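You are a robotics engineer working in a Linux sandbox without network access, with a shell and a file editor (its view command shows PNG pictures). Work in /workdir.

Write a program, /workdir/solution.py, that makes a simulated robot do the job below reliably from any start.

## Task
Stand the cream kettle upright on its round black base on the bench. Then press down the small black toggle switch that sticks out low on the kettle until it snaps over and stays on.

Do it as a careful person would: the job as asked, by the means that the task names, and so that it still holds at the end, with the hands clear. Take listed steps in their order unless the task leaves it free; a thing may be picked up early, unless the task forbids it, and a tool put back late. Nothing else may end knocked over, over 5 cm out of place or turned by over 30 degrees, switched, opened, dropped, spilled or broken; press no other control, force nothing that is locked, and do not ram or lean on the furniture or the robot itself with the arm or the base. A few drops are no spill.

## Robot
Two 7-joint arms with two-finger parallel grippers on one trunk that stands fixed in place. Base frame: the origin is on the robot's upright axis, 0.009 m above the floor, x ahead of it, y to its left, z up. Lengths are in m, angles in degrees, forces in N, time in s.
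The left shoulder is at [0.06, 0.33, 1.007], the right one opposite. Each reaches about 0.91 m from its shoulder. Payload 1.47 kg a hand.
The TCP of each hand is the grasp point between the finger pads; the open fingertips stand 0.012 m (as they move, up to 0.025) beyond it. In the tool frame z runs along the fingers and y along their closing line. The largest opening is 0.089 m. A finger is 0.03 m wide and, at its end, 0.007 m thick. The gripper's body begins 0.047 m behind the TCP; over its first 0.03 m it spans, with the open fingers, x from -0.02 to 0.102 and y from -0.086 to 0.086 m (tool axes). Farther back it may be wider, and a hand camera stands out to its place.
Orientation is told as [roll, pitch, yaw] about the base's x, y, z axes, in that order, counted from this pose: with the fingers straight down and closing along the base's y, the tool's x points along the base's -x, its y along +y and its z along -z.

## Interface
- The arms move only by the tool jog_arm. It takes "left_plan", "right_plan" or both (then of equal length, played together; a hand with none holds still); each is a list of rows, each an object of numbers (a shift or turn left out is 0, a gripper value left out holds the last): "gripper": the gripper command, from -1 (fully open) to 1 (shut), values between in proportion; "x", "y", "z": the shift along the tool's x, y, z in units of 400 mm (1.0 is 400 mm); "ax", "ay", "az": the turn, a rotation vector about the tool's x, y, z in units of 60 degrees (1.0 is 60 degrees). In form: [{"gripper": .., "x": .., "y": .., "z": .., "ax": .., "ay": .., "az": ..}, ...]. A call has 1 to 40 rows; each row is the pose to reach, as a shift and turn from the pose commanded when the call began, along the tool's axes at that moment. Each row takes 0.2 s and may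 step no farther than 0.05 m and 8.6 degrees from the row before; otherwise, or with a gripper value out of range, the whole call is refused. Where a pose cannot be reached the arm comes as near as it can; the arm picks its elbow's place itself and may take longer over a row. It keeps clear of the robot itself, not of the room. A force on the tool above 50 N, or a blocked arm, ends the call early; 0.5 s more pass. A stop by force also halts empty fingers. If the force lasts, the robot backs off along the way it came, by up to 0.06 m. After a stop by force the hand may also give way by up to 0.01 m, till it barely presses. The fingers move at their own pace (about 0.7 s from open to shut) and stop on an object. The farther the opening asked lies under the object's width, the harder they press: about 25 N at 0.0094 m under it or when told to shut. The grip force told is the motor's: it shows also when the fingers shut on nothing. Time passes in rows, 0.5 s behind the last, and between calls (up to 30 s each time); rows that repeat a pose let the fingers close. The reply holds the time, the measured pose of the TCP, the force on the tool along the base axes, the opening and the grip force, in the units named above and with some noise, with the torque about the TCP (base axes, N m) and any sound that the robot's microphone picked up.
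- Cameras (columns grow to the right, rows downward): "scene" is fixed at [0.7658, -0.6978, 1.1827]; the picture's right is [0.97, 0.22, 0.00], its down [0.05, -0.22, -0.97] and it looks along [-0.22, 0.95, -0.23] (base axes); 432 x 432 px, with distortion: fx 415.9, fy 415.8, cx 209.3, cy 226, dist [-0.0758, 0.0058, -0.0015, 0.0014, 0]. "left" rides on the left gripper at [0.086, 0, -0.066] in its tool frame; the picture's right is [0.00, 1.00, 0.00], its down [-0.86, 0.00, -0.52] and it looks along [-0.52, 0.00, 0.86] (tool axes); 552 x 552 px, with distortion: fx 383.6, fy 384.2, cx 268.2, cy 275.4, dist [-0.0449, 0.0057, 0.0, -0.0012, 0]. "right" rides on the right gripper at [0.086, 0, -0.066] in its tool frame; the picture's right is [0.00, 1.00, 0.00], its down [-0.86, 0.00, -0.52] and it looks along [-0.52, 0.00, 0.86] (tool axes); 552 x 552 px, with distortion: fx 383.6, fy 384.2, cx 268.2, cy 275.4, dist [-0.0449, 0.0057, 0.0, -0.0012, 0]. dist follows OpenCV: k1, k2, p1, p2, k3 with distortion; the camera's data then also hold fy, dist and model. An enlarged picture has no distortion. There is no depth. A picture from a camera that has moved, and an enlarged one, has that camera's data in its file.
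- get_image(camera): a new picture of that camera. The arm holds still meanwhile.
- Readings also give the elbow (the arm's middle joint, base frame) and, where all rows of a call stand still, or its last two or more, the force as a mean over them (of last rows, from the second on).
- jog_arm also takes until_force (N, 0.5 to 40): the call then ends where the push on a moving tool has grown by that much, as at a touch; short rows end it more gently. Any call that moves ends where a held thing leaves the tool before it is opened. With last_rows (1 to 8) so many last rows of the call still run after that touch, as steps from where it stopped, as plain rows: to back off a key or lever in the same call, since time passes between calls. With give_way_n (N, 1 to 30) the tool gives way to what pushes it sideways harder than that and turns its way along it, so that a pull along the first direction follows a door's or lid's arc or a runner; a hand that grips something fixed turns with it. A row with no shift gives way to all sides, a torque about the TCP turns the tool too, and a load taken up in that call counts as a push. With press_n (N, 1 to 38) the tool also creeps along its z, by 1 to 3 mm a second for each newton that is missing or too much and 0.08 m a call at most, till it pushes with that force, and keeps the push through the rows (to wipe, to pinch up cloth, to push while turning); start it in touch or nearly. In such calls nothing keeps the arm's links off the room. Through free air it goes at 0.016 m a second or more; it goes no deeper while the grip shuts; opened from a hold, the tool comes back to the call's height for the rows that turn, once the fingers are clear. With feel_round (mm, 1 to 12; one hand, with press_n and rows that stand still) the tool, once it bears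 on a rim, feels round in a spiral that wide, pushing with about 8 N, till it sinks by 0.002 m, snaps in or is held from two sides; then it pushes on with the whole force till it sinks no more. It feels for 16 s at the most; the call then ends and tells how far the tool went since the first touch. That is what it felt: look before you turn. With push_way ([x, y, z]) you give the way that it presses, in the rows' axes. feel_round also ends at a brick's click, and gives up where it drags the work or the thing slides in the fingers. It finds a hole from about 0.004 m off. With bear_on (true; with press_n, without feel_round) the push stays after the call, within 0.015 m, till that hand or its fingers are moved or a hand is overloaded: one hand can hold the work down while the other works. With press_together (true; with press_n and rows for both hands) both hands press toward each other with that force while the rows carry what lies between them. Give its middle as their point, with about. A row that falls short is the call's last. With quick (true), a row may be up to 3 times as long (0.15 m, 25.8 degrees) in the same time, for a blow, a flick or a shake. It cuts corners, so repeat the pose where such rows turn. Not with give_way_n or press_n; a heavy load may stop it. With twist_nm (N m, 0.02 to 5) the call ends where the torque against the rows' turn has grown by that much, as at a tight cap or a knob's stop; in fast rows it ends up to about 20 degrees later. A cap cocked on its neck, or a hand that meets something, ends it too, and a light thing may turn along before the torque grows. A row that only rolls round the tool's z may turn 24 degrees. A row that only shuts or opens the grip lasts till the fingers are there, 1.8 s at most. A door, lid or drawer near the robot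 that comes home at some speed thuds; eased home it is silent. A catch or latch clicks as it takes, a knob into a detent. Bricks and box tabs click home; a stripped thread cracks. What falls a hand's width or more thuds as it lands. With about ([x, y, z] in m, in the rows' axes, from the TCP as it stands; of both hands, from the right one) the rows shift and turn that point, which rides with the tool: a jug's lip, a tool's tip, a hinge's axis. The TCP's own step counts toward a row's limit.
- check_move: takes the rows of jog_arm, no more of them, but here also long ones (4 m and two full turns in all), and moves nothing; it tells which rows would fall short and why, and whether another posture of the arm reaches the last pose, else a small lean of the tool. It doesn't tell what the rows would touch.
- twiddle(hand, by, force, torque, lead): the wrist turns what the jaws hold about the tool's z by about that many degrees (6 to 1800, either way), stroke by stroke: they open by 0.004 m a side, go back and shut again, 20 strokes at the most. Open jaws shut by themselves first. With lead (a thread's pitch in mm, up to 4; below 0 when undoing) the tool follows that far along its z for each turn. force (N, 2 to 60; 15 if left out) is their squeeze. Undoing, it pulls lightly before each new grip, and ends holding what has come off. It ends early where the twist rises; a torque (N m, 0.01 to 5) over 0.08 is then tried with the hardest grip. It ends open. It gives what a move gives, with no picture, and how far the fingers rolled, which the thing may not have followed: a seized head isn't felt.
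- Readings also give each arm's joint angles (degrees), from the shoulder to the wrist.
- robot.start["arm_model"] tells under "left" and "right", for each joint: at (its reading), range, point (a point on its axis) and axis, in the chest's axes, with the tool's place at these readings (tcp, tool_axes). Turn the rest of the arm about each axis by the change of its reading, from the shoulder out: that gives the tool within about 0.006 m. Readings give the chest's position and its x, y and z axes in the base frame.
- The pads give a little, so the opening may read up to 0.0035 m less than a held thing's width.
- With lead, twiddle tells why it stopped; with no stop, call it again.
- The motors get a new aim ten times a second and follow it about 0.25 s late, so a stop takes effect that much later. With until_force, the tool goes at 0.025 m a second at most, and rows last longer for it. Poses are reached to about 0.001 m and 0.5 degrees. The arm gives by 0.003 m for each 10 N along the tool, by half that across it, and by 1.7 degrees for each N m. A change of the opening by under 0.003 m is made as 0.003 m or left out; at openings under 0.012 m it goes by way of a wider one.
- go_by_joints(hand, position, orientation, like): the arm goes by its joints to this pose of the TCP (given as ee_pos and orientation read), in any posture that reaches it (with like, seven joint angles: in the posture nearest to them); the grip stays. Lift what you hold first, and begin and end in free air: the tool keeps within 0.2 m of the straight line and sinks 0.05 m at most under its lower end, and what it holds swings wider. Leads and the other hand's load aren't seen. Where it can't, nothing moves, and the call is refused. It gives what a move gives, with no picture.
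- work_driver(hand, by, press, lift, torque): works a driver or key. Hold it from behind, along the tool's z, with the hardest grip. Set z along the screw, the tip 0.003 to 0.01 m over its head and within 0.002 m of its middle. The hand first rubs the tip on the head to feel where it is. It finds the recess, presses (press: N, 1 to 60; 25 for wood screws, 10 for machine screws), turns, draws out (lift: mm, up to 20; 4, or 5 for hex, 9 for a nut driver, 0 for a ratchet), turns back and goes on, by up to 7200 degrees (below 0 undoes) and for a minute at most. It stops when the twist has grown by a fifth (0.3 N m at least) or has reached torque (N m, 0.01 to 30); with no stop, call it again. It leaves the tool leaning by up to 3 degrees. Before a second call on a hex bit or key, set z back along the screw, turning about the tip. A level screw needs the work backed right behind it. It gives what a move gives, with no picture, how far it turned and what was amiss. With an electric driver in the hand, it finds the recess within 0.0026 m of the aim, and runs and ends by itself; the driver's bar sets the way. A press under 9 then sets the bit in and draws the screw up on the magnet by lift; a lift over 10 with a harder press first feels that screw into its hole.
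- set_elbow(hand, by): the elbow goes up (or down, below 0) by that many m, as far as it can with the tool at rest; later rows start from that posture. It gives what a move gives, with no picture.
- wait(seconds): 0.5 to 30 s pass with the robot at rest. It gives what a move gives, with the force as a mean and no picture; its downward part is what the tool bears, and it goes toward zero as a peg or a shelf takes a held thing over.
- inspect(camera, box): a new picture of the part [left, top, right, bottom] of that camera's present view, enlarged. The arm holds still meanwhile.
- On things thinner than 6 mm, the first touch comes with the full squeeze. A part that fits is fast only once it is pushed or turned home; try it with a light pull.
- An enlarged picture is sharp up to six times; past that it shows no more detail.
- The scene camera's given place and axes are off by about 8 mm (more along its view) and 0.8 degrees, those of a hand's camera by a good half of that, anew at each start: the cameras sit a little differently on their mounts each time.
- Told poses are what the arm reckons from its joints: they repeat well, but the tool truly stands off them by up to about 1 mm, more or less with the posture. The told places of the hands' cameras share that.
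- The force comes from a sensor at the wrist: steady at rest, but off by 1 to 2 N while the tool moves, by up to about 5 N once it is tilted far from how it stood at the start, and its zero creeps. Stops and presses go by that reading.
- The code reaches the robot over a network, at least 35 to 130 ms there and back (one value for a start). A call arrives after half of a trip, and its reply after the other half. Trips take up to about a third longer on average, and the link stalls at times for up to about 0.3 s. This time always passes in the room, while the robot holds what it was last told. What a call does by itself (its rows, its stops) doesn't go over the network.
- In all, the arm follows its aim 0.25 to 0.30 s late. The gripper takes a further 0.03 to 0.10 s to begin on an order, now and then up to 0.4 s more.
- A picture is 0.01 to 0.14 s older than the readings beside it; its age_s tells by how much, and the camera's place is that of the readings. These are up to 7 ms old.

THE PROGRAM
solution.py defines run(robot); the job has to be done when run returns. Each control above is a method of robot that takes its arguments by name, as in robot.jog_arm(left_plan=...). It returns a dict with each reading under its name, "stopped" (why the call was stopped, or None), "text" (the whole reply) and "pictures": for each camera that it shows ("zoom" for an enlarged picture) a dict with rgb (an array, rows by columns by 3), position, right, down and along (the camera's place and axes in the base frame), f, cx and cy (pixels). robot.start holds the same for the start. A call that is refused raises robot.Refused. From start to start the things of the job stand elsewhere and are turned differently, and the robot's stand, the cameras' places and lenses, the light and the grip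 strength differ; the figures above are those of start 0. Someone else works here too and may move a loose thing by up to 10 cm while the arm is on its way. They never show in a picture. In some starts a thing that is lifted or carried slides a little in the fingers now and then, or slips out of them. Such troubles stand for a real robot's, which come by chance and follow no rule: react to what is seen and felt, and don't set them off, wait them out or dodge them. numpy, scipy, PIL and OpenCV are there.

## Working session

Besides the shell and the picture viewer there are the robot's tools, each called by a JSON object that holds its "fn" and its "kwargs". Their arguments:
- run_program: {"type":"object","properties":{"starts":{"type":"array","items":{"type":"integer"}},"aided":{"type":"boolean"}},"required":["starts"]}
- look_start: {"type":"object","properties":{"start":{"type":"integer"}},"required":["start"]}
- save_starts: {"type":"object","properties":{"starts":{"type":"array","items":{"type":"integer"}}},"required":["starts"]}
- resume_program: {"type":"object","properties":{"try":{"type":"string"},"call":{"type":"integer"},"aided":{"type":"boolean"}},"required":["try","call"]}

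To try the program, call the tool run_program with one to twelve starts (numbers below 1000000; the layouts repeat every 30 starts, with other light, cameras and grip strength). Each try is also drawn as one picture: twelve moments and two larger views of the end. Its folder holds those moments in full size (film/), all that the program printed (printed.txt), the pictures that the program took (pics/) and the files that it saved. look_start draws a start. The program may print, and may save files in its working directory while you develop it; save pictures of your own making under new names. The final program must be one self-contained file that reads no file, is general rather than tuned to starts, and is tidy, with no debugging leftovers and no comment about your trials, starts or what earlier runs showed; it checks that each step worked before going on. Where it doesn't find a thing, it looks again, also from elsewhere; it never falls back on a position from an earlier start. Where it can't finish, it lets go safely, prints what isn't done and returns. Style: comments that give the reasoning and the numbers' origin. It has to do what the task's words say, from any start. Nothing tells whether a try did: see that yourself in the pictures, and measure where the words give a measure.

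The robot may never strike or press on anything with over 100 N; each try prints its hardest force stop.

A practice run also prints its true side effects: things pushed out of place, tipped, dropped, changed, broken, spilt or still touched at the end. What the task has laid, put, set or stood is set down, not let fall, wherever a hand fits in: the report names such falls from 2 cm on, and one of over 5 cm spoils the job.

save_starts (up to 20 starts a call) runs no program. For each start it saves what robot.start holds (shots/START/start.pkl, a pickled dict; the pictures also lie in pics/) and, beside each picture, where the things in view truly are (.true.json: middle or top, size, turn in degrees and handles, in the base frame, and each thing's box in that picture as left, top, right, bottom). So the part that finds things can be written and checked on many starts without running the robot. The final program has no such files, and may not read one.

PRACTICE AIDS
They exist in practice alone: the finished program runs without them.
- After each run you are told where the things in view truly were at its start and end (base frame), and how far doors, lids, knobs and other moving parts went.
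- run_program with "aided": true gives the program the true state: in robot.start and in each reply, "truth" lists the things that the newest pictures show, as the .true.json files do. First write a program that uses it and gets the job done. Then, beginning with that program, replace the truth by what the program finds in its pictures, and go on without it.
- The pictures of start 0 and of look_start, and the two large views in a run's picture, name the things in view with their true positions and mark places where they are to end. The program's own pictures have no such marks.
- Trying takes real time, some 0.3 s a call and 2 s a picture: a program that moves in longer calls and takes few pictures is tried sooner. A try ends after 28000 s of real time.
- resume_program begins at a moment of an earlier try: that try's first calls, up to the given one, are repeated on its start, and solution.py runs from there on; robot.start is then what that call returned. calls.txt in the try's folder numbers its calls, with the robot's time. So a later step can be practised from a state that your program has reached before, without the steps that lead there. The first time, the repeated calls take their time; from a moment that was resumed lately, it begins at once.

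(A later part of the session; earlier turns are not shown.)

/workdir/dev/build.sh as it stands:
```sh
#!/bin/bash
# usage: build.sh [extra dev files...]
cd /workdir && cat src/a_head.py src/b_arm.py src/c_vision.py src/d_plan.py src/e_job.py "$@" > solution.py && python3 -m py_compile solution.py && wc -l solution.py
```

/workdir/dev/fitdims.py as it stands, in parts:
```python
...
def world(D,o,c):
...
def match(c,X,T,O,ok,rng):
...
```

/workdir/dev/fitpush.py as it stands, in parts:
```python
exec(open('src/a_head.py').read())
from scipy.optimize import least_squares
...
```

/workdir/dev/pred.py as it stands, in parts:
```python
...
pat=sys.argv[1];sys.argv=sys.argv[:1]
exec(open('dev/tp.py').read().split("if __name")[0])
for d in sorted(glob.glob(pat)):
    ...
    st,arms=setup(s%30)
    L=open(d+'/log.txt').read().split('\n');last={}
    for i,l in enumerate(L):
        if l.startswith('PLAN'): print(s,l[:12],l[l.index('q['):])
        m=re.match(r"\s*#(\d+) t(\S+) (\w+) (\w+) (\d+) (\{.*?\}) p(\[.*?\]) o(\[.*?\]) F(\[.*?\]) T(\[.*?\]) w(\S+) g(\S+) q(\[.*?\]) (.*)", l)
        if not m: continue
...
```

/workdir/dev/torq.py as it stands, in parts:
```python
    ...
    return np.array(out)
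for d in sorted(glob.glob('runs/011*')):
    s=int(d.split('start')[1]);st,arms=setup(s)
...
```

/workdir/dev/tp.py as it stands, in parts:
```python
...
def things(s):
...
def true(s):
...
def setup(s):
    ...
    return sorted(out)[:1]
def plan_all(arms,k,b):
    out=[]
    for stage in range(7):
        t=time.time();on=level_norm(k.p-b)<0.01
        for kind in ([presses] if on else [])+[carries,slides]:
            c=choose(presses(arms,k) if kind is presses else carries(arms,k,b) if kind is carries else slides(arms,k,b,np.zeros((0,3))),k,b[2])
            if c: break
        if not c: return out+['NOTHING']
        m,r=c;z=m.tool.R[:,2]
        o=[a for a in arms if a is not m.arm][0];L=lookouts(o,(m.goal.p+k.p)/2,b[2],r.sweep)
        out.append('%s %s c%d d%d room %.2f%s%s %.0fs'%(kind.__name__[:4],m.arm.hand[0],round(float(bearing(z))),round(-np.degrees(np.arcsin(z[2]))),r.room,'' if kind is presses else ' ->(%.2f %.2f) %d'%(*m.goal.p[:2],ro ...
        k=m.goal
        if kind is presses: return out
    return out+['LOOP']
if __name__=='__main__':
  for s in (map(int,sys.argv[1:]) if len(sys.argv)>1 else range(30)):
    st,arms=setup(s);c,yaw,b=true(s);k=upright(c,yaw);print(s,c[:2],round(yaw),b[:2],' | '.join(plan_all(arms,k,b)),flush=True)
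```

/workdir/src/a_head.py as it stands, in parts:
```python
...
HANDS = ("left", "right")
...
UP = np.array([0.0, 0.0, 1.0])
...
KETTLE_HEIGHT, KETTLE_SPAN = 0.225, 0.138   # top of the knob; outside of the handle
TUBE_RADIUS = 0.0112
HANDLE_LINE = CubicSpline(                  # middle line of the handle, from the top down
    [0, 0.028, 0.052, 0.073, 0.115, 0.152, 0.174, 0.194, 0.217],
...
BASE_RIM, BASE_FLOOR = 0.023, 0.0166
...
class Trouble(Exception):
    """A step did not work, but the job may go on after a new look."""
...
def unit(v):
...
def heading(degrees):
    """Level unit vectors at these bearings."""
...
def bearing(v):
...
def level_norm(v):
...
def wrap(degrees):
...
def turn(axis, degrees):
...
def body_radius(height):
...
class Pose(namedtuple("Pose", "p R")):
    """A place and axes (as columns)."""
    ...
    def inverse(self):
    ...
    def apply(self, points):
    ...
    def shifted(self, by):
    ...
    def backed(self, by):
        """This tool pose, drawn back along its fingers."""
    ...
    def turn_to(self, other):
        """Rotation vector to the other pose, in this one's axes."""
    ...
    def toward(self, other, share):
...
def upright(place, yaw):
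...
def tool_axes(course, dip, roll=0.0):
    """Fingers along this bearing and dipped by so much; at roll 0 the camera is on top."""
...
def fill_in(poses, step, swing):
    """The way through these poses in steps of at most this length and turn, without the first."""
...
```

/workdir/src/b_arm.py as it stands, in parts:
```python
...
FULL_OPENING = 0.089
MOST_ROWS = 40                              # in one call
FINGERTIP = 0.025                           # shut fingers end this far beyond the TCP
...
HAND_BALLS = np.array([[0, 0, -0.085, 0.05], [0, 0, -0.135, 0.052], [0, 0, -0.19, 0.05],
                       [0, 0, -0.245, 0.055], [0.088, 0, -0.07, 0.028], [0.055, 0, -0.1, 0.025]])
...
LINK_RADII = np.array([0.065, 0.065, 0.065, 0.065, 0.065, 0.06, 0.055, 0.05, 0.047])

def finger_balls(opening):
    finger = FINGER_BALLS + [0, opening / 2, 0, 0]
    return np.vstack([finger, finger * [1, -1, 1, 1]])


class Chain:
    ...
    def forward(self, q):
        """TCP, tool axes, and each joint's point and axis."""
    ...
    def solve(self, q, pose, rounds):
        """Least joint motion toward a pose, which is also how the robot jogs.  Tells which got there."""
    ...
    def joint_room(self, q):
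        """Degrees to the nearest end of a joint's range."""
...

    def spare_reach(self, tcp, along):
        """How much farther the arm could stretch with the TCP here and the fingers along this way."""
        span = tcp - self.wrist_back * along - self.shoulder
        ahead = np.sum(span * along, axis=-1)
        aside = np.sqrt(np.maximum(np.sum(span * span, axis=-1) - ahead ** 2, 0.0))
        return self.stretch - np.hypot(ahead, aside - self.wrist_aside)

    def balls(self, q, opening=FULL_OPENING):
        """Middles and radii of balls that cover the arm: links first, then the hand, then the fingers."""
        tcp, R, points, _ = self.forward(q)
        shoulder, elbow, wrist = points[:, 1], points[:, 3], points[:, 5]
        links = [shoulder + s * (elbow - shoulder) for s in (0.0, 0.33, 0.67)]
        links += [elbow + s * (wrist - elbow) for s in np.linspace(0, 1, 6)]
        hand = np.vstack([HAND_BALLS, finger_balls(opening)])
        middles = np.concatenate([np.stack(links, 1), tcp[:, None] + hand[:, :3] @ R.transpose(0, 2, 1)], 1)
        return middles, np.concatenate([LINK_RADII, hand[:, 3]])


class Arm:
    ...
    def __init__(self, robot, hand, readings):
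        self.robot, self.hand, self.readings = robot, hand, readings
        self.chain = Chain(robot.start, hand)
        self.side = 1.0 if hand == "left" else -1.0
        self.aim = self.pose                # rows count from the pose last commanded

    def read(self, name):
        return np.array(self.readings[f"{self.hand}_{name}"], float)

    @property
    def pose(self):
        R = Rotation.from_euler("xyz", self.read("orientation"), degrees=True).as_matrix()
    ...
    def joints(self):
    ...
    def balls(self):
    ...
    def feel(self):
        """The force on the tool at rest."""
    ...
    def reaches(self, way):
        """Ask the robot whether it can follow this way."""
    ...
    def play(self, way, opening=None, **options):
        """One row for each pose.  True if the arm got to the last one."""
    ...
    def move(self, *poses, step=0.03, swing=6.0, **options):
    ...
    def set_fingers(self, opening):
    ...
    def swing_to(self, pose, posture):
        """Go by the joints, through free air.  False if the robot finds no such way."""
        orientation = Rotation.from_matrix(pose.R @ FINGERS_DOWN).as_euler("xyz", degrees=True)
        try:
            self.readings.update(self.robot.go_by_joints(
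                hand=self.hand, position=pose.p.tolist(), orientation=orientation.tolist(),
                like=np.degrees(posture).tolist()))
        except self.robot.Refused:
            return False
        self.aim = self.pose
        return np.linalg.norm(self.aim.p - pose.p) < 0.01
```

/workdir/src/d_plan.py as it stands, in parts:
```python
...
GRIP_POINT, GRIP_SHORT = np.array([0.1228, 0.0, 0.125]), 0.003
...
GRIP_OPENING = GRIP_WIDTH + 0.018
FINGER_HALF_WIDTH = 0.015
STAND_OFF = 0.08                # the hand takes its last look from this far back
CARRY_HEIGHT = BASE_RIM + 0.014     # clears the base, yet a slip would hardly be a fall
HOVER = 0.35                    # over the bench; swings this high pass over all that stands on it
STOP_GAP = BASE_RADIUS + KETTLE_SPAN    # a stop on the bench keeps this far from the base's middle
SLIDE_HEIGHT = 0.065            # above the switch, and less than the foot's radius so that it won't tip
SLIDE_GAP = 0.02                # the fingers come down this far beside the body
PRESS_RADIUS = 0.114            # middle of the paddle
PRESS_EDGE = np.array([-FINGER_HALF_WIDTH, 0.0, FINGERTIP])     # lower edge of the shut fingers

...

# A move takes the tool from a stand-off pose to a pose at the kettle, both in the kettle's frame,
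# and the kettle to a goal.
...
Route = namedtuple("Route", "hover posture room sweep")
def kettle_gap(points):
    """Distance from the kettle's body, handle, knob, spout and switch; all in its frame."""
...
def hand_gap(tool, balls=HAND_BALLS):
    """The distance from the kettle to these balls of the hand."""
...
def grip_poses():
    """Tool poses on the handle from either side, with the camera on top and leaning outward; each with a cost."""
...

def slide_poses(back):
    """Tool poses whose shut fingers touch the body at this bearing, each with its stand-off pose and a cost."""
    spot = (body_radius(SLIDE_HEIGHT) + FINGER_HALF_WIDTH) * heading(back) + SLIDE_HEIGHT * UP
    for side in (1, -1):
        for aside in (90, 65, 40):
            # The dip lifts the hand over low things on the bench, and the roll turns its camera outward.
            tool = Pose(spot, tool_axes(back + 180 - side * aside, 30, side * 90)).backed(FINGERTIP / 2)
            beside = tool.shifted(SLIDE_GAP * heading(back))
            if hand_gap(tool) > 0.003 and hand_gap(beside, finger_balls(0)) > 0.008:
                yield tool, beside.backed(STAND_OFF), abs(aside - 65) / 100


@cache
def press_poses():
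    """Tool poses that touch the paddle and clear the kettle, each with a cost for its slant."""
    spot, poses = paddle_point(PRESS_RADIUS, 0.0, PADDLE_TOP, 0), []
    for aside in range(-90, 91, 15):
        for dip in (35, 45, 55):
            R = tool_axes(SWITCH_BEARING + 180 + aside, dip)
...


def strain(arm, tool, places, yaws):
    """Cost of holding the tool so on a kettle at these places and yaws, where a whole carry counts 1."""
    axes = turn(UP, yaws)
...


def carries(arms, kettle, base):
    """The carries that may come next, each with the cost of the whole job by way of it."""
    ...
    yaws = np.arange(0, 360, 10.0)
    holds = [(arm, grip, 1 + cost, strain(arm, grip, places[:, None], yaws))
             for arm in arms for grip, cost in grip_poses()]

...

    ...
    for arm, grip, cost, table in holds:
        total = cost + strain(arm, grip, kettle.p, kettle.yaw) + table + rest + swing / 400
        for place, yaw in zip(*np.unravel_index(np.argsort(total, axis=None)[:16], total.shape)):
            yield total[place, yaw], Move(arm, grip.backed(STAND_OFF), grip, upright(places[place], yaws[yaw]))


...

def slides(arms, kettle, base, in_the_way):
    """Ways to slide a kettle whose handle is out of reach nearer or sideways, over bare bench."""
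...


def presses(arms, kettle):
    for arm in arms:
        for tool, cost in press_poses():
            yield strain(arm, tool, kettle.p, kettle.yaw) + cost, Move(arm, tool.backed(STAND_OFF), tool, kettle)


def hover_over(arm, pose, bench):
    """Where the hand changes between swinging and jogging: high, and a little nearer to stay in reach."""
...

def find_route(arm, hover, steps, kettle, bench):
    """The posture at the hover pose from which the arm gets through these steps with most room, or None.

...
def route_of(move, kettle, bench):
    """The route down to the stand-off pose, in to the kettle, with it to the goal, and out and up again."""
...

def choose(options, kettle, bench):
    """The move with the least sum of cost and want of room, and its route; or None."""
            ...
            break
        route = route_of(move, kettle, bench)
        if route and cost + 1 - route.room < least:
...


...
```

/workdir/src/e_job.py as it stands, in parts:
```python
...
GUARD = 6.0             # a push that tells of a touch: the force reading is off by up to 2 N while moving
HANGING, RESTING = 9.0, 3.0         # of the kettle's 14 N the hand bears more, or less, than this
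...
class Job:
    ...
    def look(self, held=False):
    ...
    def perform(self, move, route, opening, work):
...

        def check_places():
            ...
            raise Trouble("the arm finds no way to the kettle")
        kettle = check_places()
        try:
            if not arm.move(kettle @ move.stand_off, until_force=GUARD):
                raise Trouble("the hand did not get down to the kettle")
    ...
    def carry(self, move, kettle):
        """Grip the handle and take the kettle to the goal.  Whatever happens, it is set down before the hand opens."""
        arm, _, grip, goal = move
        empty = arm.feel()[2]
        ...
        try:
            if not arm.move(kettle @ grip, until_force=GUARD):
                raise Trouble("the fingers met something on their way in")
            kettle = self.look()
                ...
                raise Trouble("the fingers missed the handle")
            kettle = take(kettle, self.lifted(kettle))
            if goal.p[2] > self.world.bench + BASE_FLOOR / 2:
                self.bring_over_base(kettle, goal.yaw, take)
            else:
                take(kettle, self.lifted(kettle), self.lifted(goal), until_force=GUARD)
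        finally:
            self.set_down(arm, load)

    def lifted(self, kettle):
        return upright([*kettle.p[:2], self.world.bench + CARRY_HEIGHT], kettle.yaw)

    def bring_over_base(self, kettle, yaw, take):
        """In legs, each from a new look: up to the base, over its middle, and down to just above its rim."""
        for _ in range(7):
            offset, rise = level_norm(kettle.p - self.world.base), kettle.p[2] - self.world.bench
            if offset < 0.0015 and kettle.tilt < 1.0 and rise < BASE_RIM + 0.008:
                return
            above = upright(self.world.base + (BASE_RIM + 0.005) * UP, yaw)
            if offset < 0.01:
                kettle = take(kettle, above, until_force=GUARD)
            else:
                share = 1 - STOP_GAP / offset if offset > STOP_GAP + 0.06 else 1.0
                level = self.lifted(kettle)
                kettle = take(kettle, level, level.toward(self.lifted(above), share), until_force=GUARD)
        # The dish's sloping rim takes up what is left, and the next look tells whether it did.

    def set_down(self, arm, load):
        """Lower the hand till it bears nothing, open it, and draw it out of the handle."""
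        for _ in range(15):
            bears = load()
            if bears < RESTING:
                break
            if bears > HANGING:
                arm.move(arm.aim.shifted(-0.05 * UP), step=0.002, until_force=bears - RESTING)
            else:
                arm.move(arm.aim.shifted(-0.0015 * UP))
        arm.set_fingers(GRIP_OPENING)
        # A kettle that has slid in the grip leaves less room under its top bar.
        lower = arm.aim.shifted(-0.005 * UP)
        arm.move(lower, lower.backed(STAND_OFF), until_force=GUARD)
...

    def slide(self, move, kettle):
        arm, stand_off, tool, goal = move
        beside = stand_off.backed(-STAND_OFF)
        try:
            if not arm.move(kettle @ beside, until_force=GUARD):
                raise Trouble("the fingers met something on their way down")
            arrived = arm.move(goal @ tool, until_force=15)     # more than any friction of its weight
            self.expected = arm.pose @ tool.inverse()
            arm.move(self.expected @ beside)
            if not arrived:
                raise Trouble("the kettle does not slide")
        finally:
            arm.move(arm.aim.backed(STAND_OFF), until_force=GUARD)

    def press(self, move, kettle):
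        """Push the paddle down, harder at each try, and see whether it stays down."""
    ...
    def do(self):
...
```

```bash
cd /workdir && python3 - <<'E'
s=open('src/b_arm.py').read()
s=s.replace('''

def finger_balls(opening):''','''
# Weights of upper arm, elbow, forearm and hand as usual for an arm of this size, and the torques in
# N m at which the shoulder's lift and the upper arm's twist give way.  The kettle is nearly a full
# payload, so it takes them there well inside the arm's reach.
ARM_WEIGHTS, STRENGTHS = np.array([18.0, 16.0, 30.0, 26.0]), np.array([50.0, 30.0])


def finger_balls(opening):''',1).replace("0.047])\n\n# Weights","0.047])\n# Weights")
old=s[s.index('    def spare_reach('):s.index('    def balls(self, q')]
new='''    def moment(self, elbow, wrist, tcp, along, kettle):
        """Gravity's moment about the shoulder, with the kettle hanging from the hand at this place."""
        places = [0.56 * self.shoulder + 0.44 * elbow, elbow, 0.4 * elbow + 0.6 * wrist, tcp - 0.165 * along, kettle]
        return sum(weight * np.cross(UP, place - self.shoulder)
                   for weight, place in zip([*ARM_WEIGHTS, KETTLE_WEIGHT], places))

    def spare_torque(self, q, kettle):
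        """N m that the hardest pressed joint has left while it holds the kettle at this place."""
        tcp, R, points, axes = self.forward(q)
        moment = self.moment(points[:, 3], points[:, 5], tcp, R[:, :, 2], kettle)
        return (STRENGTHS - np.abs(np.sum(moment[:, None] * axes[:, 1:3], axis=2))).min(axis=1)

    def spare_reach(self, tcp, along, kettle=None):
        """About how much farther out the arm could hold the tool, and the kettle at this place, in its best posture."""
        span = tcp - self.wrist_back * along - self.shoulder
        span = span - self.wrist_aside * unit(span - along * np.sum(span * along, axis=-1, keepdims=True))
        spare = self.stretch - np.linalg.norm(span, axis=-1)
        if kettle is None:
            return spare
        moment = self.moment(self.shoulder + 0.46 * span, self.shoulder + span, tcp, along, kettle)
        return np.minimum(spare, (STRENGTHS[0] - level_norm(moment)) / (ARM_WEIGHTS.sum() + KETTLE_WEIGHT))

'''
s=s.replace(old,new);open('src/b_arm.py','w').write(s)
h=open('src/a_head.py').read()
h=h.replace("TUBE_RADIUS = 0.0112\n","KETTLE_WEIGHT, BALANCE_POINT = 14.0, np.array([0.014, 0.0, 0.0])    # from the wrist's force and torque\nTUBE_RADIUS = 0.0112\n");open('src/a_head.py','w').write(h)
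E
cat > /tmp/c.py <<'E'
import sys,re,glob
exec(open('dev/tp.py').read().split("if __name")[0])
for d in sorted(glob.glob('runs/011*')):
    s=int(d.split('start')[1]);st,arms=setup(s)
    for l in open(d+'/log.txt'):
        m=re.match(r"\s*#(\d+) t(\S+) (\w+) (\w+) (\d+) (\{.*?\}) p(\[.*?\]) o(\[.*?\]) F(\[.*?\]) T(\[.*?\]) w(\S+) g(\S+) q(\[.*?\]) (.*)", l)
        if l.startswith('PLAN carry'):
            c,dp=map(float,re.search(r'course (\S+) dip (\S+)',l).groups());grip=Pose(GRIP_POINT,tool_axes(c,dp,27*np.sign(c)))
        if not m: continue
        g=m.groups();F=np.array(eval(g[8]));q=np.radians(eval(g[12]))
        if g[2]=='jog_arm' and (F[2]<-10 or 'blocked' in l):
            ch=arms[HANDS.index(g[3])].chain;t,R,_,_=ch.forward(q[None]);k=(Pose(t[0],R[0])@grip.inverse()).apply(BALANCE_POINT)
            print(s,g[0],'%.1f %.3f %.3f'%(ch.spare_torque(q[None],k)[0],ch.spare_reach(t[0],R[0][:,2]),ch.spare_reach(t[0],R[0][:,2],k)),end=' | ')
print()
st,arms=setup(0);ch=arms[1].chain
seeds=np.random.default_rng(0).uniform(.8*ch.low,.8*ch.high,(300,7))
grip=grip_poses()[0][0]
for d in (.65,.75,.8,.85,.9):
  print(d,end=': ')
  for yaw in (-30,-50,-70,-90,-110,-130,-150,-180):
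    k=upright([.06+d,-.33,.85+.037],yaw);t=k@grip;q,ok=ch.solve(seeds,t,50);q=q[ok];q=q[ch.joint_room(q)>8]
    if len(q): m,r=ch.balls(q);q=q[(m[:,2:9,2]-r[2:9]).min(1)>.85+.07]
    v=ch.spare_torque(q,k.apply(BALANCE_POINT)) if len(q) else [np.nan]
    print('%d: %.0f/%.0f %.1f'%(yaw,1000*ch.spare_reach(t.p,t.R[:,2]),1000*ch.spare_reach(t.p,t.R[:,2],k.p),np.max(v)),end=' | ')
  print()
E
OMP_NUM_THREADS=1 python3 /tmp/c.py
```

```text
0 33 0.4 0.034 -0.015 | 0 41 7.4 0.093 0.027 | 0 49 18.9 0.223 0.121 | 0 57 18.6 0.222 0.120 | 11 32 -3.0 0.012 -0.030 | 11 96 2.0 0.047 -0.012 | 11 104 3.9 0.149 0.061 | 11 112 4.9 0.268 0.149 | 11 120 4.8 0.266 0.148 | 12 32 22.4 0.294 0.169 | 12 40 21.5 0.299 0.170 | 12 84 8.9 0.296 0.169 | 12 92 -2.0 0.159 0.072 | 19 33 9.2 0.109 0.063 | 19 41 12.6 0.257 0.137 | 19 88 5.5 0.063 0.008 | 19 96 11.1 0.189 0.090 | 19 104 10.9 0.189 0.089 | 8 33 7.6 0.124 0.058 | 8 41 4.7 0.193 0.099 | 8 49 13.8 0.213 0.111 | 8 57 13.3 0.210 0.108 | 
0.65: -30: 32/18 8.2 | -50: 119/64 14.0 | -70: 196/105 19.2 | -90: 248/137 23.6 | -110: 290/161 26.3 | -130: 314/171 29.0 | -150: 274/155 26.3 | -180: 132/92 17.3 | 
0.75: -30: -61/-61 nan | -50: 25/-6 5.6 | -70: 99/35 10.4 | -90: 149/66 13.7 | -110: 192/90 17.3 | -130: 215/100 18.5 | -150: 178/84 17.9 | -180: 43/23 8.9 | 
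0.8: -30: -108/-108 nan | -50: -22/-41 nan | -70: 51/0 6.6 | -90: 100/30 10.1 | -110: 143/55 11.8 | -130: 165/64 15.0 | -150: 130/49 13.3 | -180: -3/-12 nan | 
0.85: -30: -156/-156 nan | -50: -70/-76 nan | -70: 2/-35 -1.7 | -90: 50/-5 5.1 | -110: 94/19 8.2 | -130: 115/28 10.4 | -150: 81/13 8.6 | -180: -49/-49 nan | 
0.9: -30: -203/-203 nan | -50: -118/-118 nan | -70: -47/-71 nan | -90: 1/-41 -3.5 | -110: 44/-17 5.3 | -130: 65/-8 6.1 | -150: 32/-22 4.9 | -180: -96/-96 nan | 
```

```bash
cd /workdir && python3 - <<'E'
s=open('src/b_arm.py').read()
s=s.replace('''        moment = self.moment(self.shoulder + 0.46 * span, self.shoulder + span, tcp, along, kettle)
        return np.minimum(spare, (STRENGTHS[0] - level_norm(moment)) / (ARM_WEIGHTS.sum() + KETTLE_WEIGHT))
''','''        # The upper arm is 0.46 of the whole.  With the elbow out, both joints share the load almost fully.
        moment = self.moment(self.shoulder + 0.46 * span, self.shoulder + span, tcp, along, kettle)
        spare_moment = 0.9 * np.linalg.norm(STRENGTHS) - level_norm(moment)
        return np.minimum(spare, spare_moment / (ARM_WEIGHTS.sum() + KETTLE_WEIGHT))
''').replace('"""About how much farther out the arm could hold the tool, and the kettle at this place, in its best posture."""','"""About how much farther out the arm could hold the tool, and with it a kettle at this place."""')
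s=s.replace('''        self.aim = self.pose                # rows count from the pose last commanded
''','''        self.aim = self.pose                # rows count from the pose last commanded
        self.missed = []                    # postures that the robot did not take when asked
''')
s=s.replace('''        except self.robot.Refused:
            return False
        self.aim = self.pose
        return np.linalg.norm(self.aim.p - pose.p) < 0.01
''','''            self.aim = self.pose
        except self.robot.Refused:
            pass
        if np.degrees(np.abs(self.joints - posture)).max() > OTHER_POSTURE:
            self.missed.append(posture)
        return np.linalg.norm(self.aim.p - pose.p) < 0.01 and np.linalg.norm(self.aim.turn_to(pose)) < 5
''').replace('MOST_ROWS = 40 ','OTHER_POSTURE = 20.0                        # postures differ if a joint differs by this much\nMOST_ROWS = 40 ')
open('src/b_arm.py','w').write(s)

p=open('src/d_plan.py').read()
def swap(a,b,new):
    global p
    p=p[:p.index(a)]+new+p[p.index(b):]
p=p.replace('''SLIDE_GAP = 0.02                # the fingers come down this far beside the body
''','''SLIDE_RADIUS = body_radius(SLIDE_HEIGHT)
RUB_RADIUS = 0.065              # the bench's friction acts this far out, between a full foot's 0.052 and its rim
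SLIP_ANGLE = 20.0               # a fingertip slips on the smooth body where its push would slant more
''')
p=p.replace('PRESS_EDGE = np.array([-FINGER_HALF_WIDTH, 0.0, FINGERTIP])     # lower edge of the shut fingers','TIP_EDGE = np.array([-0.015, 0.0, FINGERTIP])   # the edge of the shut fingertips, away from the camera').replace('FINGER_HALF_WIDTH = 0.015\n','').replace('PRESS_EDGE','TIP_EDGE')
swap('# A move takes the tool','Route = ','''# A move puts the tool at a pose in the kettle's frame, and takes it along as that frame goes to a goal.
Move = namedtuple("Move", "arm tool goal loaded")
''')
swap('def slide_poses(','@cache\ndef press_poses','''@cache
def slide_poses(back):
    """Tool poses whose shut fingertips touch the body at this bearing."""
    spot = SLIDE_RADIUS * heading(back) + SLIDE_HEIGHT * UP
    # The dip lifts the hand over low things on the bench, and the roll turns its camera outward.
    axes = [tool_axes(back + 180 - aside, 30, np.sign(aside) * 90) for aside in (-65, -40, -15, 15, 40, 65)]
    return [Pose(spot - R @ TIP_EDGE, R) for R in axes]


''')
swap('def strain(','def carries(','''def spare_reach(arm, tool, places, yaws, loaded):
    """Reach that is left with the tool held so on a kettle at these places and yaws."""
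    axes = turn(UP, yaws)
    return arm.chain.spare_reach(places + axes @ tool.p, axes @ tool.R[:, 2], places if loaded else None)


def strain(arm, tool, places, yaws, loaded=False):
    """Cost of holding the tool so on a kettle at these places and yaws, where a whole carry counts 1."""
    spare, axes = spare_reach(arm, tool, places, yaws, loaded), turn(UP, yaws)
    bend = wrap(bearing(axes @ tool.R[:, 2]) - bearing(places + axes @ tool.p - arm.chain.shoulder))
    # The last centimetres of reach leave no room for corrections, and a hand that points
    # across the arm swings the wrist out wide among the other things.
    cost = 2 * np.clip(1 - spare / AMPLE_REACH, 0, None) ** 2 + 0.5 * (bend / 90) ** 4
    return np.where(spare > LEAST_REACH, cost, np.inf)


''')
p=p.replace('STOP_GAP = ','LEAST_REACH, AMPLE_REACH = 0.012, 0.08  # reach to spare\nSTOP_GAP = ',1)
p=p.replace("strain(arm, grip, places[:, None], yaws))","strain(arm, grip, places[:, None], yaws, True))").replace("strain(arm, grip, kettle.p, kettle.yaw) + table","strain(arm, grip, kettle.p, kettle.yaw, True) + table")
p=p.replace("Move(arm, grip.backed(STAND_OFF), grip, upright(places[place], yaws[yaw]))","Move(arm, grip, upright(places[place], yaws[yaw]), True)")
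p=p.replace("Move(arm, tool.backed(STAND_OFF), tool, kettle)","Move(arm, tool, kettle, False)")
swap('def slides(','def presses(','''def pushed(kettle, tip, shift):
    """Where the kettle goes when a fingertip on its body moves by this much.  Off its middle, the push turns it."""
    for place in tip + np.linspace(0, 1, 7)[1:, None] * shift:
        inward, middle = bearing(kettle.p - place), kettle.apply(BALANCE_POINT)
        lever = np.cross(UP, place - middle) / RUB_RADIUS
        give = np.eye(3) + np.outer(lever, lever)       # how the touched point moves under a push
        slant = wrap(bearing(np.linalg.solve(give, shift)) - inward)
        push = heading(inward + np.clip(slant, -SLIP_ANGLE, SLIP_ANGLE))
        push *= max(0.0, SLIDE_RADIUS - level_norm(kettle.p - place)) / (heading(inward) @ give @ push)
        yaw = kettle.yaw + np.degrees(lever @ push / RUB_RADIUS)
        kettle = upright(middle + push - turn(UP, yaw) @ BALANCE_POINT, yaw)
    return kettle


def slides(arms, kettle, base, in_the_way):
    """Straight pushes that slide or turn the kettle over bare bench, so that its handle is better to reach."""
    def reach(pose):
        return min(AMPLE_REACH, max(spare_reach(arm, grip, pose.p, pose.yaw, True)
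                                    for arm in arms for grip, _ in grip_poses()))

    def met(pose):
        # The handle's lower end is 0.03 m up, and a push may go 0.02 m astray.
        return np.sum(kettle_gap(pose.inverse().apply(in_the_way + 0.03 * UP)) < 0.02)

    fingers = finger_balls(0)
    behind_tips = np.vstack([HAND_BALLS, fingers[fingers[:, 2] < 0]])
    least_reach, most_met = reach(kettle) + 0.01, met(kettle) + 5       # a few points may be specks
    for back in range(45, 316, 15):
        tip = kettle.apply(SLIDE_RADIUS * heading(back))
        for slant in (-30, -15, 0, 15, 30):
            step, moved = 0.025 * heading(kettle.yaw + back + 180 + slant), kettle
            for count in range(1, 7):
                moved, goal = pushed(moved, tip + (count - 1) * step, step), kettle.shifted(count * step)
                if met(moved) > most_met or level_norm(moved.p - base) < min(STOP_GAP, level_norm(kettle.p - base)):
                    break
                gained = reach(moved)
                if gained < least_reach:
                    continue
                # Where one slide is not enough, the best is the one that gains most reach.
                rest = 10 - 30 * gained
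                if gained > LEAST_REACH:
                    rest = min(rest, min(cost for cost, _ in carries(arms, moved, base)))
                for tool in slide_poses(back):
                    if min(hand_gap(pose, behind_tips) for pose in (tool, moved.inverse() @ goal @ tool)) > 0.003:
                        for arm in arms:
                            cost = strain(arm, tool, np.array([kettle.p, goal.p]), kettle.yaw).sum()
                            yield cost + rest + 0.05 * count, Move(arm, tool, goal, False)


''')
swap('def find_route(','def choose(','''def follow(chain, q, steps, bench):
    """The least room that each posture leaves on these steps, and the middles of the balls that the arm sweeps.

    A step is a pose of the tool, one of the kettle, and whether the hand bears it.
    Each kind of room counts from 0, which is too tight, to 1, which is plenty.
    """
    rooms, sweep = [np.ones(len(q)), (chain.joint_room(q) - 4) / 26], []
    links = slice(2, len(LINK_RADII))       # those that reach over the bench
    for tool, kettle, loaded in steps:
        before, (q, there) = q, chain.solve(q, tool, 6)
        middles, radii = chain.balls(q, GRIP_OPENING)
        rooms += [np.where(there, (chain.joint_room(q) - 4) / 26, -1),
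                  (60 - np.degrees(np.abs(q - before).max(axis=1))) / 40,
                  ((kettle_gap(kettle.inverse().apply(middles[:, links])) - radii[links]).min(axis=1) - 0.02) / 0.04,
                  ((middles[..., 2] - radii)[:, links].min(axis=1) - bench - 0.03) / 0.1]
        if loaded:
            rooms.append((chain.spare_torque(q, kettle.apply(BALANCE_POINT)) - 2) / 6)
        sweep.append(middles)
    return np.min(rooms, axis=0), sweep


def find_route(arm, hover, steps, kettle, bench):
    """The posture at the hover pose that leaves most room on the swing there and on these steps, or None."""
    chain = arm.chain
    seeds = np.random.default_rng(0).uniform(0.8 * chain.low, 0.8 * chain.high, (150, 7))
    first, there = chain.solve(np.vstack([arm.joints, chain.rest, seeds]), hover, 40)
    for posture in arm.missed:
        there &= np.degrees(np.abs(first - posture)).max(axis=1) > OTHER_POSTURE
    first = first[there]
    if not len(first):
        return None

    room, sweep = follow(chain, first, steps, bench)
    for share in np.linspace(0, 1, 12)[1:]:
        middles, radii = chain.balls(arm.joints + share * (first - arm.joints), GRIP_OPENING)
        room = np.min([room, ((kettle_gap(kettle.inverse().apply(middles)) - radii).min(axis=1) - 0.02) / 0.04,
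                       ((middles[..., 2] - radii)[:, 2:].min(axis=1) - bench - 0.1) / 0.1], axis=0)
        sweep.append(middles)
    # Among roomy postures a near one is best, since it makes the smallest swing.
    best = np.argmax(np.where(room > 0, room - np.degrees(np.abs(first - arm.joints)).mean(axis=1) / 150, -9))
    return Route(hover, first[best], room[best], (np.array(sweep)[:, best], radii)) if room[best] > 0 else None


def steps_of(move, kettle, bench):
    """The hover pose, and the steps from it down and in to the kettle, on to the goal, and out and up again."""
    arm, tool, goal, loaded = move
    way_in, way_out = ([pose, pose.backed(STAND_OFF), hover_over(arm, pose.backed(STAND_OFF), bench)]
                       for pose in (kettle @ tool, goal @ tool))
    steps = [(pose, kettle, False) for pose in fill_in(way_in[::-1], 0.05, 10)]
    steps += [(pose @ tool, pose, loaded) for pose in [kettle] + fill_in([kettle, goal], 0.04, 8)]
    steps += [(pose, goal, False) for pose in fill_in(way_out, 0.05, 10)]
    return way_in[-1], steps


def manages(arm, steps, bench):
    """Whether the arm gets through these steps from the posture it has, using up half of a plan's margins."""
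    return follow(arm.chain, arm.joints[None], steps, bench)[0][0] > -0.15


''')
p=p.replace("route = route_of(move, kettle, bench)","route = find_route(move.arm, *steps_of(move, kettle, bench), kettle, bench)")
open('src/d_plan.py','w').write(p)

p=open('src/e_job.py').read()
p=p.replace('''        kettle = check_places()
        try:
            if not arm.move(kettle @ move.stand_off, until_force=GUARD):''','''        kettle, bench = check_places(), self.world.bench
        if not manages(arm, steps_of(move, kettle, bench)[1], bench):
            raise Trouble("the arm came into a posture that does not suit the move")
        try:
            if not arm.move(kettle @ move.tool.backed(STAND_OFF), until_force=GUARD):''')
swap('        arm, _, grip, goal = move','        try:\n            if not arm.move(kettle @ grip','''        arm, grip, goal, _ = move
        empty = arm.feel()

        def take(kettle, *goals, **options):
            """Take the kettle from this pose toward the goals, and see where it then is."""
            hold = kettle.inverse() @ arm.aim
            steps = [(pose @ hold, pose, True) for pose in fill_in([kettle, *goals], 0.01, 3)]
            way = [tool for tool, _, _ in steps]
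            if not manages(arm, steps, self.world.bench) or not arm.reaches(way):
                raise Trouble("the arm can't take the kettle there")
            arrived = arm.play(way, **options)
            self.expected = arm.pose @ hold.inverse()
            # A jerk in the grip also stops the arm.  That is no harm if the kettle then hangs free and level.
            if not arrived and not arm.readings["stopped"]:
                raise Trouble("the arm gives way under the kettle")
            force = arm.feel() - empty
            if -force[2] < HANGING or level_norm(force) > GUARD:
                raise Trouble("the kettle no longer hangs free in the hand")
            kettle = self.look(held=True)
            if kettle.tilt > 12:
                raise Trouble("the kettle has slipped")
            return kettle

''')
swap("            kettle = take(kettle, self.lifted(kettle))","        arm.set_fingers(GRIP_OPENING)",'''            kettle = take(kettle, self.lifted(kettle))
            onto_base = goal.p[2] > self.world.bench + BASE_FLOOR / 2
            # Each leg starts from a new look.  If all are used up, the next look tells what is left to do.
            for _ in range(8):
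                leg = self.leg_to_base(kettle, goal.yaw) if onto_base else self.leg_to_stop(kettle, goal)
                if not leg:
                    break
                kettle = take(kettle, *leg, until_force=GUARD)
        finally:
            self.set_down(arm, empty)

    def lifted(self, kettle):
        return upright([*kettle.p[:2], self.world.bench + CARRY_HEIGHT], kettle.yaw)

    def leg_to_stop(self, kettle, goal):
        there = level_norm(kettle.p - goal.p) < 0.015 and abs(wrap(kettle.yaw - goal.yaw)) < 6
        return [] if there else [self.lifted(kettle), self.lifted(goal)]

    def leg_to_base(self, kettle, yaw):
        """Up to the base, which may have been moved; then over its middle; then down to just above its rim."""
        offset, rise = level_norm(kettle.p - self.world.base), kettle.p[2] - self.world.bench
        above = upright(self.world.base + (BASE_RIM + 0.005) * UP, yaw)
        if offset > 0.01:
            share = 1 - STOP_GAP / offset if offset > STOP_GAP + 0.06 else 1.0
            return [self.lifted(kettle), self.lifted(kettle).toward(self.lifted(above), share)]
        # The dish's sloping rim takes up what is left.
        return [] if offset < 0.002 and kettle.tilt < 1.0 and rise < BASE_RIM + 0.008 else [above]

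    def set_down(self, arm, empty):
        """Lower the hand till it bears nothing, open it, and draw it out of the handle."""
        for _ in range(15):
            bears = (empty - arm.feel())[2]
            if bears < RESTING:
                break
            if bears > HANGING:
                arm.move(arm.aim.shifted(-0.05 * UP), step=0.002, until_force=bears - RESTING)
            else:
                arm.move(arm.aim.shifted(-0.0015 * UP))
''')
swap("    def slide(self","    def press(self",'''    def slide(self, move, kettle):
        """Push the body along with the shut fingertips."""
        arm, tool, goal, _ = move
        try:
            if not arm.move(kettle @ tool.backed(0.01), until_force=GUARD):
                raise Trouble("the fingers met something on their way to the kettle")
            arrived = arm.move(kettle @ tool, goal @ tool, until_force=KETTLE_WEIGHT)   # more than any friction
            self.expected = arm.pose @ tool.inverse()
            if not arrived:
                raise Trouble("the kettle does not slide")
        finally:
            arm.move(arm.aim.backed(STAND_OFF), until_force=GUARD)

''')
open('src/e_job.py','w').write(p)

t=open('dev/tp.py').read()
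t=t.replace("        k=m.goal\n","""        if kind is slides:
            tip=k.apply(m.tool.apply(TIP_EDGE));n=int(round(np.linalg.norm(m.goal.p-k.p)/.025));st_=(m.goal.p-k.p)/n
            for i in range(n): k=pushed(k,tip+i*st_,st_)
            out[-1]+=' =>(%.2f %.2f) %d'%(*k.p[:2],round(k.yaw))
        else: k=m.goal
""").replace("def plan_all(arms,k,b):","def plan_all(arms,k,b,edge=np.zeros((0,3))):").replace("slides(arms,k,b,np.zeros((0,3)))","slides(arms,k,b,edge)")
t=t.replace("plan_all(arms,k,b))","plan_all(arms,k,b,np.array([[c[0]-.11-x,c[1]+y,c[2]] for x in (0,.006,.012,.02,.04) for y in np.arange(-.4,.4,.006)])))")
open('dev/tp.py','w').write(t)
E
dev/build.sh dev/wrap.py; export OMP_NUM_THREADS=1; (timeout 550 python3 dev/tp.py $(seq 0 14) > /tmp/a.txt 2>&1 & timeout 550 python3 dev/tp.py $(seq 15 29) > /tmp/b.txt 2>&1; wait); cat /tmp/a.txt /tmp/b.txt
```

```text
1411 solution.py
0 [0.74 0.16] -40 [ 0.68 -0.14] slid r c70 d30 room 0.87 ->(0.69 0.22) -40 2s =>(0.73 0.22) -61 | carr l c90 d10 room 0.92 ->(0.68 -0.14) -120 1s | pres r c120 d45 room 1.00 0s
1 [0.77 0.08] -171 [ 0.75 -0.17] carr l c90 d10 room 0.68 ->(0.75 -0.17) -160 0s | pres l c120 d45 room 1.00 0s
2 [0.7  0.21] -114 [ 0.71 -0.12] carr l c90 d22 room 0.86 ->(0.71 -0.12) -160 3s | pres l c120 d45 room 1.00 0s
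3 [0.77 0.3 ] -127 [ 0.64 -0.04] carr l c90 d22 room 0.83 ->(0.64 -0.04) -130 4s | pres l c120 d45 room 1.00 0s
4 [0.88 0.2 ] -101 [ 0.91 -0.2 ] NOTHING
5 [0.7  0.15] -156 [ 0.78 -0.13] carr l c90 d22 room 0.67 ->(0.78 -0.13) -160 2s | pres l c120 d45 room 1.00 0s
6 [0.8  0.04] -173 [ 0.85 -0.23] carr r c-90 d10 room 0.45 ->(0.85 -0.23) 160 1s | pres r c-165 d45 room 1.00 0s
7 [ 0.67 -0.01] -165 [ 0.73 -0.29] carr r c-90 d10 room 0.86 ->(0.73 -0.29) 170 1s | pres l c150 d45 room 1.00 0s
8 [ 0.7  -0.06] 88 [ 0.78 -0.35] carr r c-90 d22 room 0.61 ->(0.78 -0.35) 140 3s | pres r c180 d45 room 1.00 0s
9 [0.72 0.15] -69 [ 0.77 -0.3 ] carr r c90 d22 room 0.97 ->(0.77 -0.30) -70 4s | pres r c105 d45 room 1.00 0s
10 [ 0.68 -0.08] -10 [ 0.7  -0.34] carr r c90 d10 room 0.52 ->(0.70 -0.34) -50 4s | pres r c90 d45 room 1.00 0s
11 [0.91 0.2 ] -85 [ 0.72 -0.28] slid l c70 d30 room 0.83 ->(0.92 0.25) -85 1s =>(0.93 0.23) -100 | NOTHING
12 [0.66 0.27] 87 [ 0.73 -0.05] carr l c-90 d22 room 0.72 ->(0.73 -0.05) 110 2s | pres l c-165 d35 room 1.00 0s
13 [0.68 0.18] -58 [ 0.79 -0.29] carr r c90 d10 room 0.73 ->(0.79 -0.29) -90 2s | pres r c120 d45 room 1.00 0s
14 [0.76 0.08] 126 [ 0.7  -0.24] carr r c-90 d10 room 0.44 ->(0.70 -0.24) 140 3s | pres l c165 d45 room 1.00 0s
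15 [ 0.8  -0.05] -81 [ 0.58 -0.2 ] carr r c90 d22 room 0.83 ->(0.58 -0.20) -80 3s | pres r c120 d45 room 0.86 0s
16 [0.81 0.11] 50 [ 0.67 -0.2 ] carr l c-90 d10 room 0.61 ->(0.67 -0.20) 40 2s | pres r c30 d45 room 1.00 0s
17 [0.75 0.14] -13 [ 0.68 -0.17] slid r c40 d30 room 0.79 ->(0.70 0.28) -13 1s =>(0.76 0.26) -55 | carr l c90 d22 room 0.87 ->(0.68 -0.17) -150 3s | pres l c120 d45 room 1.00 0s
18 [0.62 0.29] -74 [ 0.85 -0.09] carr r c90 d10 room 0.77 ->(0.85 -0.09) -120 1s | pres r c120 d45 room 1.00 0s
19 [0.69 0.23] 37 [ 0.79 -0.12] carr l c-90 d22 room 0.18 ->(0.71 0.15) 140 12s | carr r c-90 d22 room 1.00 ->(0.79 -0.12) 160 2s | pres l c150 d45 room 1.00 0s
20 [0.88 0.08] -164 [ 0.69 -0.17] carr l c90 d10 room 0.47 ->(0.69 -0.17) -160 2s | pres l c120 d45 room 1.00 0s
21 [0.69 0.08] -75 [ 0.62 -0.23] carr r c90 d22 room 0.93 ->(0.62 -0.23) -80 6s | pres r c105 d45 room 0.82 0s
22 [0.62 0.17] -35 [ 0.61 -0.14] carr r c90 d10 room 1.00 ->(0.61 -0.14) -60 0s | pres r c105 d45 room 1.00 0s
23 [ 0.77 -0.  ] 173 [ 0.67 -0.23] carr l c90 d10 room 0.85 ->(0.67 -0.23) 180 2s | pres l c120 d45 room 1.00 0s
24 [0.69 0.19] 109 [ 0.63 -0.15] carr l c-90 d22 room 0.75 ->(0.63 -0.15) 100 3s | pres l c-165 d45 room 1.00 0s
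25 [0.59 0.21] 174 [ 0.84 -0.02] carr r c-90 d10 room 0.66 ->(0.84 -0.02) 160 1s | pres l c165 d45 room 1.00 0s
26 [0.8  0.08] -119 [ 0.62 -0.21] carr l c90 d10 room 0.63 ->(0.62 -0.21) -140 2s | pres l c120 d45 room 1.00 0s
27 [ 0.72 -0.44] 37 [ 0.38 -0.66] carr r c-90 d10 room 1.00 ->(0.38 -0.66) -10 5s | pres r c30 d45 room 1.00 0s
28 [0.8  0.14] 170 [ 0.8  -0.23] carr r c-90 d10 room 0.59 ->(0.80 -0.23) 160 1s | pres r c180 d45 room 1.00 0s
29 [0.79 0.22] -137 [ 0.67 -0.15] carr l c90 d22 room 0.94 ->(0.67 -0.15) -130 4s | pres r c120 d45 room 1.00 0s
```

```bash
cd /workdir && cat > dev/why.py <<'E'
import sys
A=sys.argv[1:]
exec(open('dev/tp.py').read().split("if __name")[0])
st,arms=setup(int(A[0]));c,yaw,b=true(int(A[0]))
if len(A)>1: c[:2]=float(A[1]),float(A[2]);yaw=float(A[3])
k=upright(c,yaw)
seeds=np.random.default_rng(0).uniform(.8*arms[0].chain.low,.8*arms[0].chain.high,(300,7))
for arm in arms:
  for g,_ in grip_poses():
    sp=spare_reach(arm,g,k.p,k.yaw,True)
    if sp<-.01: continue
    ch=arm.chain;q,ok=ch.solve(seeds,k@g,50);q=q[ok]
    r,_=follow(ch,q,[(k@g,k,True)],b[2]);i=np.argmax(r)
    h,steps=steps_of(Move(arm,g,k,True),k,b[2]);R=find_route(arm,h,steps,k,b[2])
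    print(arm.hand,round(float(bearing(g.R[:,2]))),round(-np.degrees(np.arcsin(g.R[2,2]))),'spare %.3f best room at pick %.2f torque %.1f'%(sp,r[i],ch.spare_torque(q,k.apply(BALANCE_POINT)).max()),np.degrees(q[i]).round(),'route in place',R and round(R.room,2))
for cost,m in sorted(carries(arms,k,b),key=lambda o:o[0])[:60:5]:
    print('%.2f'%cost,m.arm.hand,round(-np.degrees(np.arcsin(m.tool.R[2,2]))),m.goal.p[:2],round(m.goal.yaw),end=' | ')
print()
E
export OMP_NUM_THREADS=1; python3 dev/why.py 4; python3 dev/why.py 0;python3 dev/why.py 19; python3 dev/why.py 11 0.93 0.23 -100
```

```text
left 90 10 spare 0.039 best room at pick 0.73 torque 7.5 [ 50.  74. -69.  78. -15. -33.  49.] route in place 0.71
left 90 0 spare 0.038 best room at pick 0.35 torque 8.1 [-127.  -94.   90.   78.    5.  -36.   62.] route in place 0.2
left 90 22 spare 0.036 best room at pick 0.85 torque 7.2 [ -21.   68.   67.   72. -130.   32.   52.] route in place 0.91
inf left 10 [ 0.91 -0.2 ] 0 | inf left 10 [ 0.91 -0.2 ] 50 | inf left 10 [ 0.91 -0.2 ] 100 | inf left 10 [ 0.91 -0.2 ] 150 | inf left 0 [ 0.91 -0.2 ] 40 | inf left 0 [ 0.91 -0.2 ] 90 | inf left 0 [ 0.91 -0.2 ] 140 | inf left 22 [ 0.91 -0.2 ] 30 | inf left 22 [ 0.91 -0.2 ] 80 | inf left 22 [ 0.91 -0.2 ] 130 | inf left 10 [ 0.91 -0.2 ] 20 | inf left 10 [ 0.91 -0.2 ] 70 | 
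right 90 10 spare 0.009 best room at pick 0.27 torque 3.6 [ -3.  84.  72.  59. -16.  -4. -31.] route in place 0.26
right 90 0 spare 0.010 best room at pick 0.37 torque 4.2 [ -4.  95.  94.  60.   4.  -6. -74.] route in place 0.37
right 90 22 spare 0.005 best room at pick 0.16 torque 3.0 [ -3.  91.  88.  49. -78.  21.  14.] route in place 0.13
inf left 10 [ 0.68 -0.14] 0 | inf left 10 [ 0.68 -0.14] 50 | inf left 10 [ 0.68 -0.14] 100 | inf left 10 [ 0.68 -0.14] 150 | inf left 0 [ 0.68 -0.14] 40 | inf left 0 [ 0.68 -0.14] 90 | inf left 0 [ 0.68 -0.14] 140 | inf left 22 [ 0.68 -0.14] 30 | inf left 22 [ 0.68 -0.14] 80 | inf left 22 [ 0.68 -0.14] 130 | inf left 10 [ 0.68 -0.14] 20 | inf left 10 [ 0.68 -0.14] 70 | 
left -90 10 spare 0.090 best room at pick 1.00 torque 13.5 [ 128.  -55. -122.   89.   58.   37.  -92.] route in place 1.0
left -90 0 spare 0.090 best room at pick 1.00 torque 12.8 [ -31.   45.   23.   88.   93.   63. -107.] route in place 0.99
left -90 22 spare 0.086 best room at pick 1.00 torque 13.8 [ 130.  -50. -123.   89.   42.   33.  -74.] route in place 1.0
2.50 left 10 [0.72 0.12] 130 | 2.63 left 10 [0.71 0.15] 150 | 2.75 left 0 [0.72 0.12] 130 | 2.81 left 10 [0.7  0.18] 130 | 2.84 left 10 [0.71 0.15] 160 | 2.89 left 0 [0.7  0.18] 150 | 2.93 left 22 [0.71 0.15] 150 | 3.03 left 22 [0.69 0.21] 150 | 3.08 left 0 [0.69 0.21] 140 | 3.13 left 22 [0.71 0.15] 120 | inf left 10 [ 0.79 -0.12] 20 | inf left 10 [ 0.79 -0.12] 70 | 
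left 90 10 spare 0.005 best room at pick 0.23 torque 3.4 [  45.   99. -101.   49.  149.   18.  -73.] route in place 0.17
left 90 0 spare 0.003 best room at pick 0.05 torque 3.0 [  43.   89.  -85.   41. -168.    9. -134.] route in place None
left 90 22 spare 0.003 best room at pick 0.24 torque 3.5 [ 46.  90. -92.  51. 123.  28. -62.] route in place 0.24
inf left 10 [ 0.72 -0.28] 0 | inf left 10 [ 0.72 -0.28] 50 | inf left 10 [ 0.72 -0.28] 100 | inf left 10 [ 0.72 -0.28] 150 | inf left 0 [ 0.72 -0.28] 40 | inf left 0 [ 0.72 -0.28] 90 | inf left 0 [ 0.72 -0.28] 140 | inf left 22 [ 0.72 -0.28] 30 | inf left 22 [ 0.72 -0.28] 80 | inf left 22 [ 0.72 -0.28] 130 | inf left 10 [ 0.72 -0.28] 20 | inf left 10 [ 0.72 -0.28] 70 | 
```

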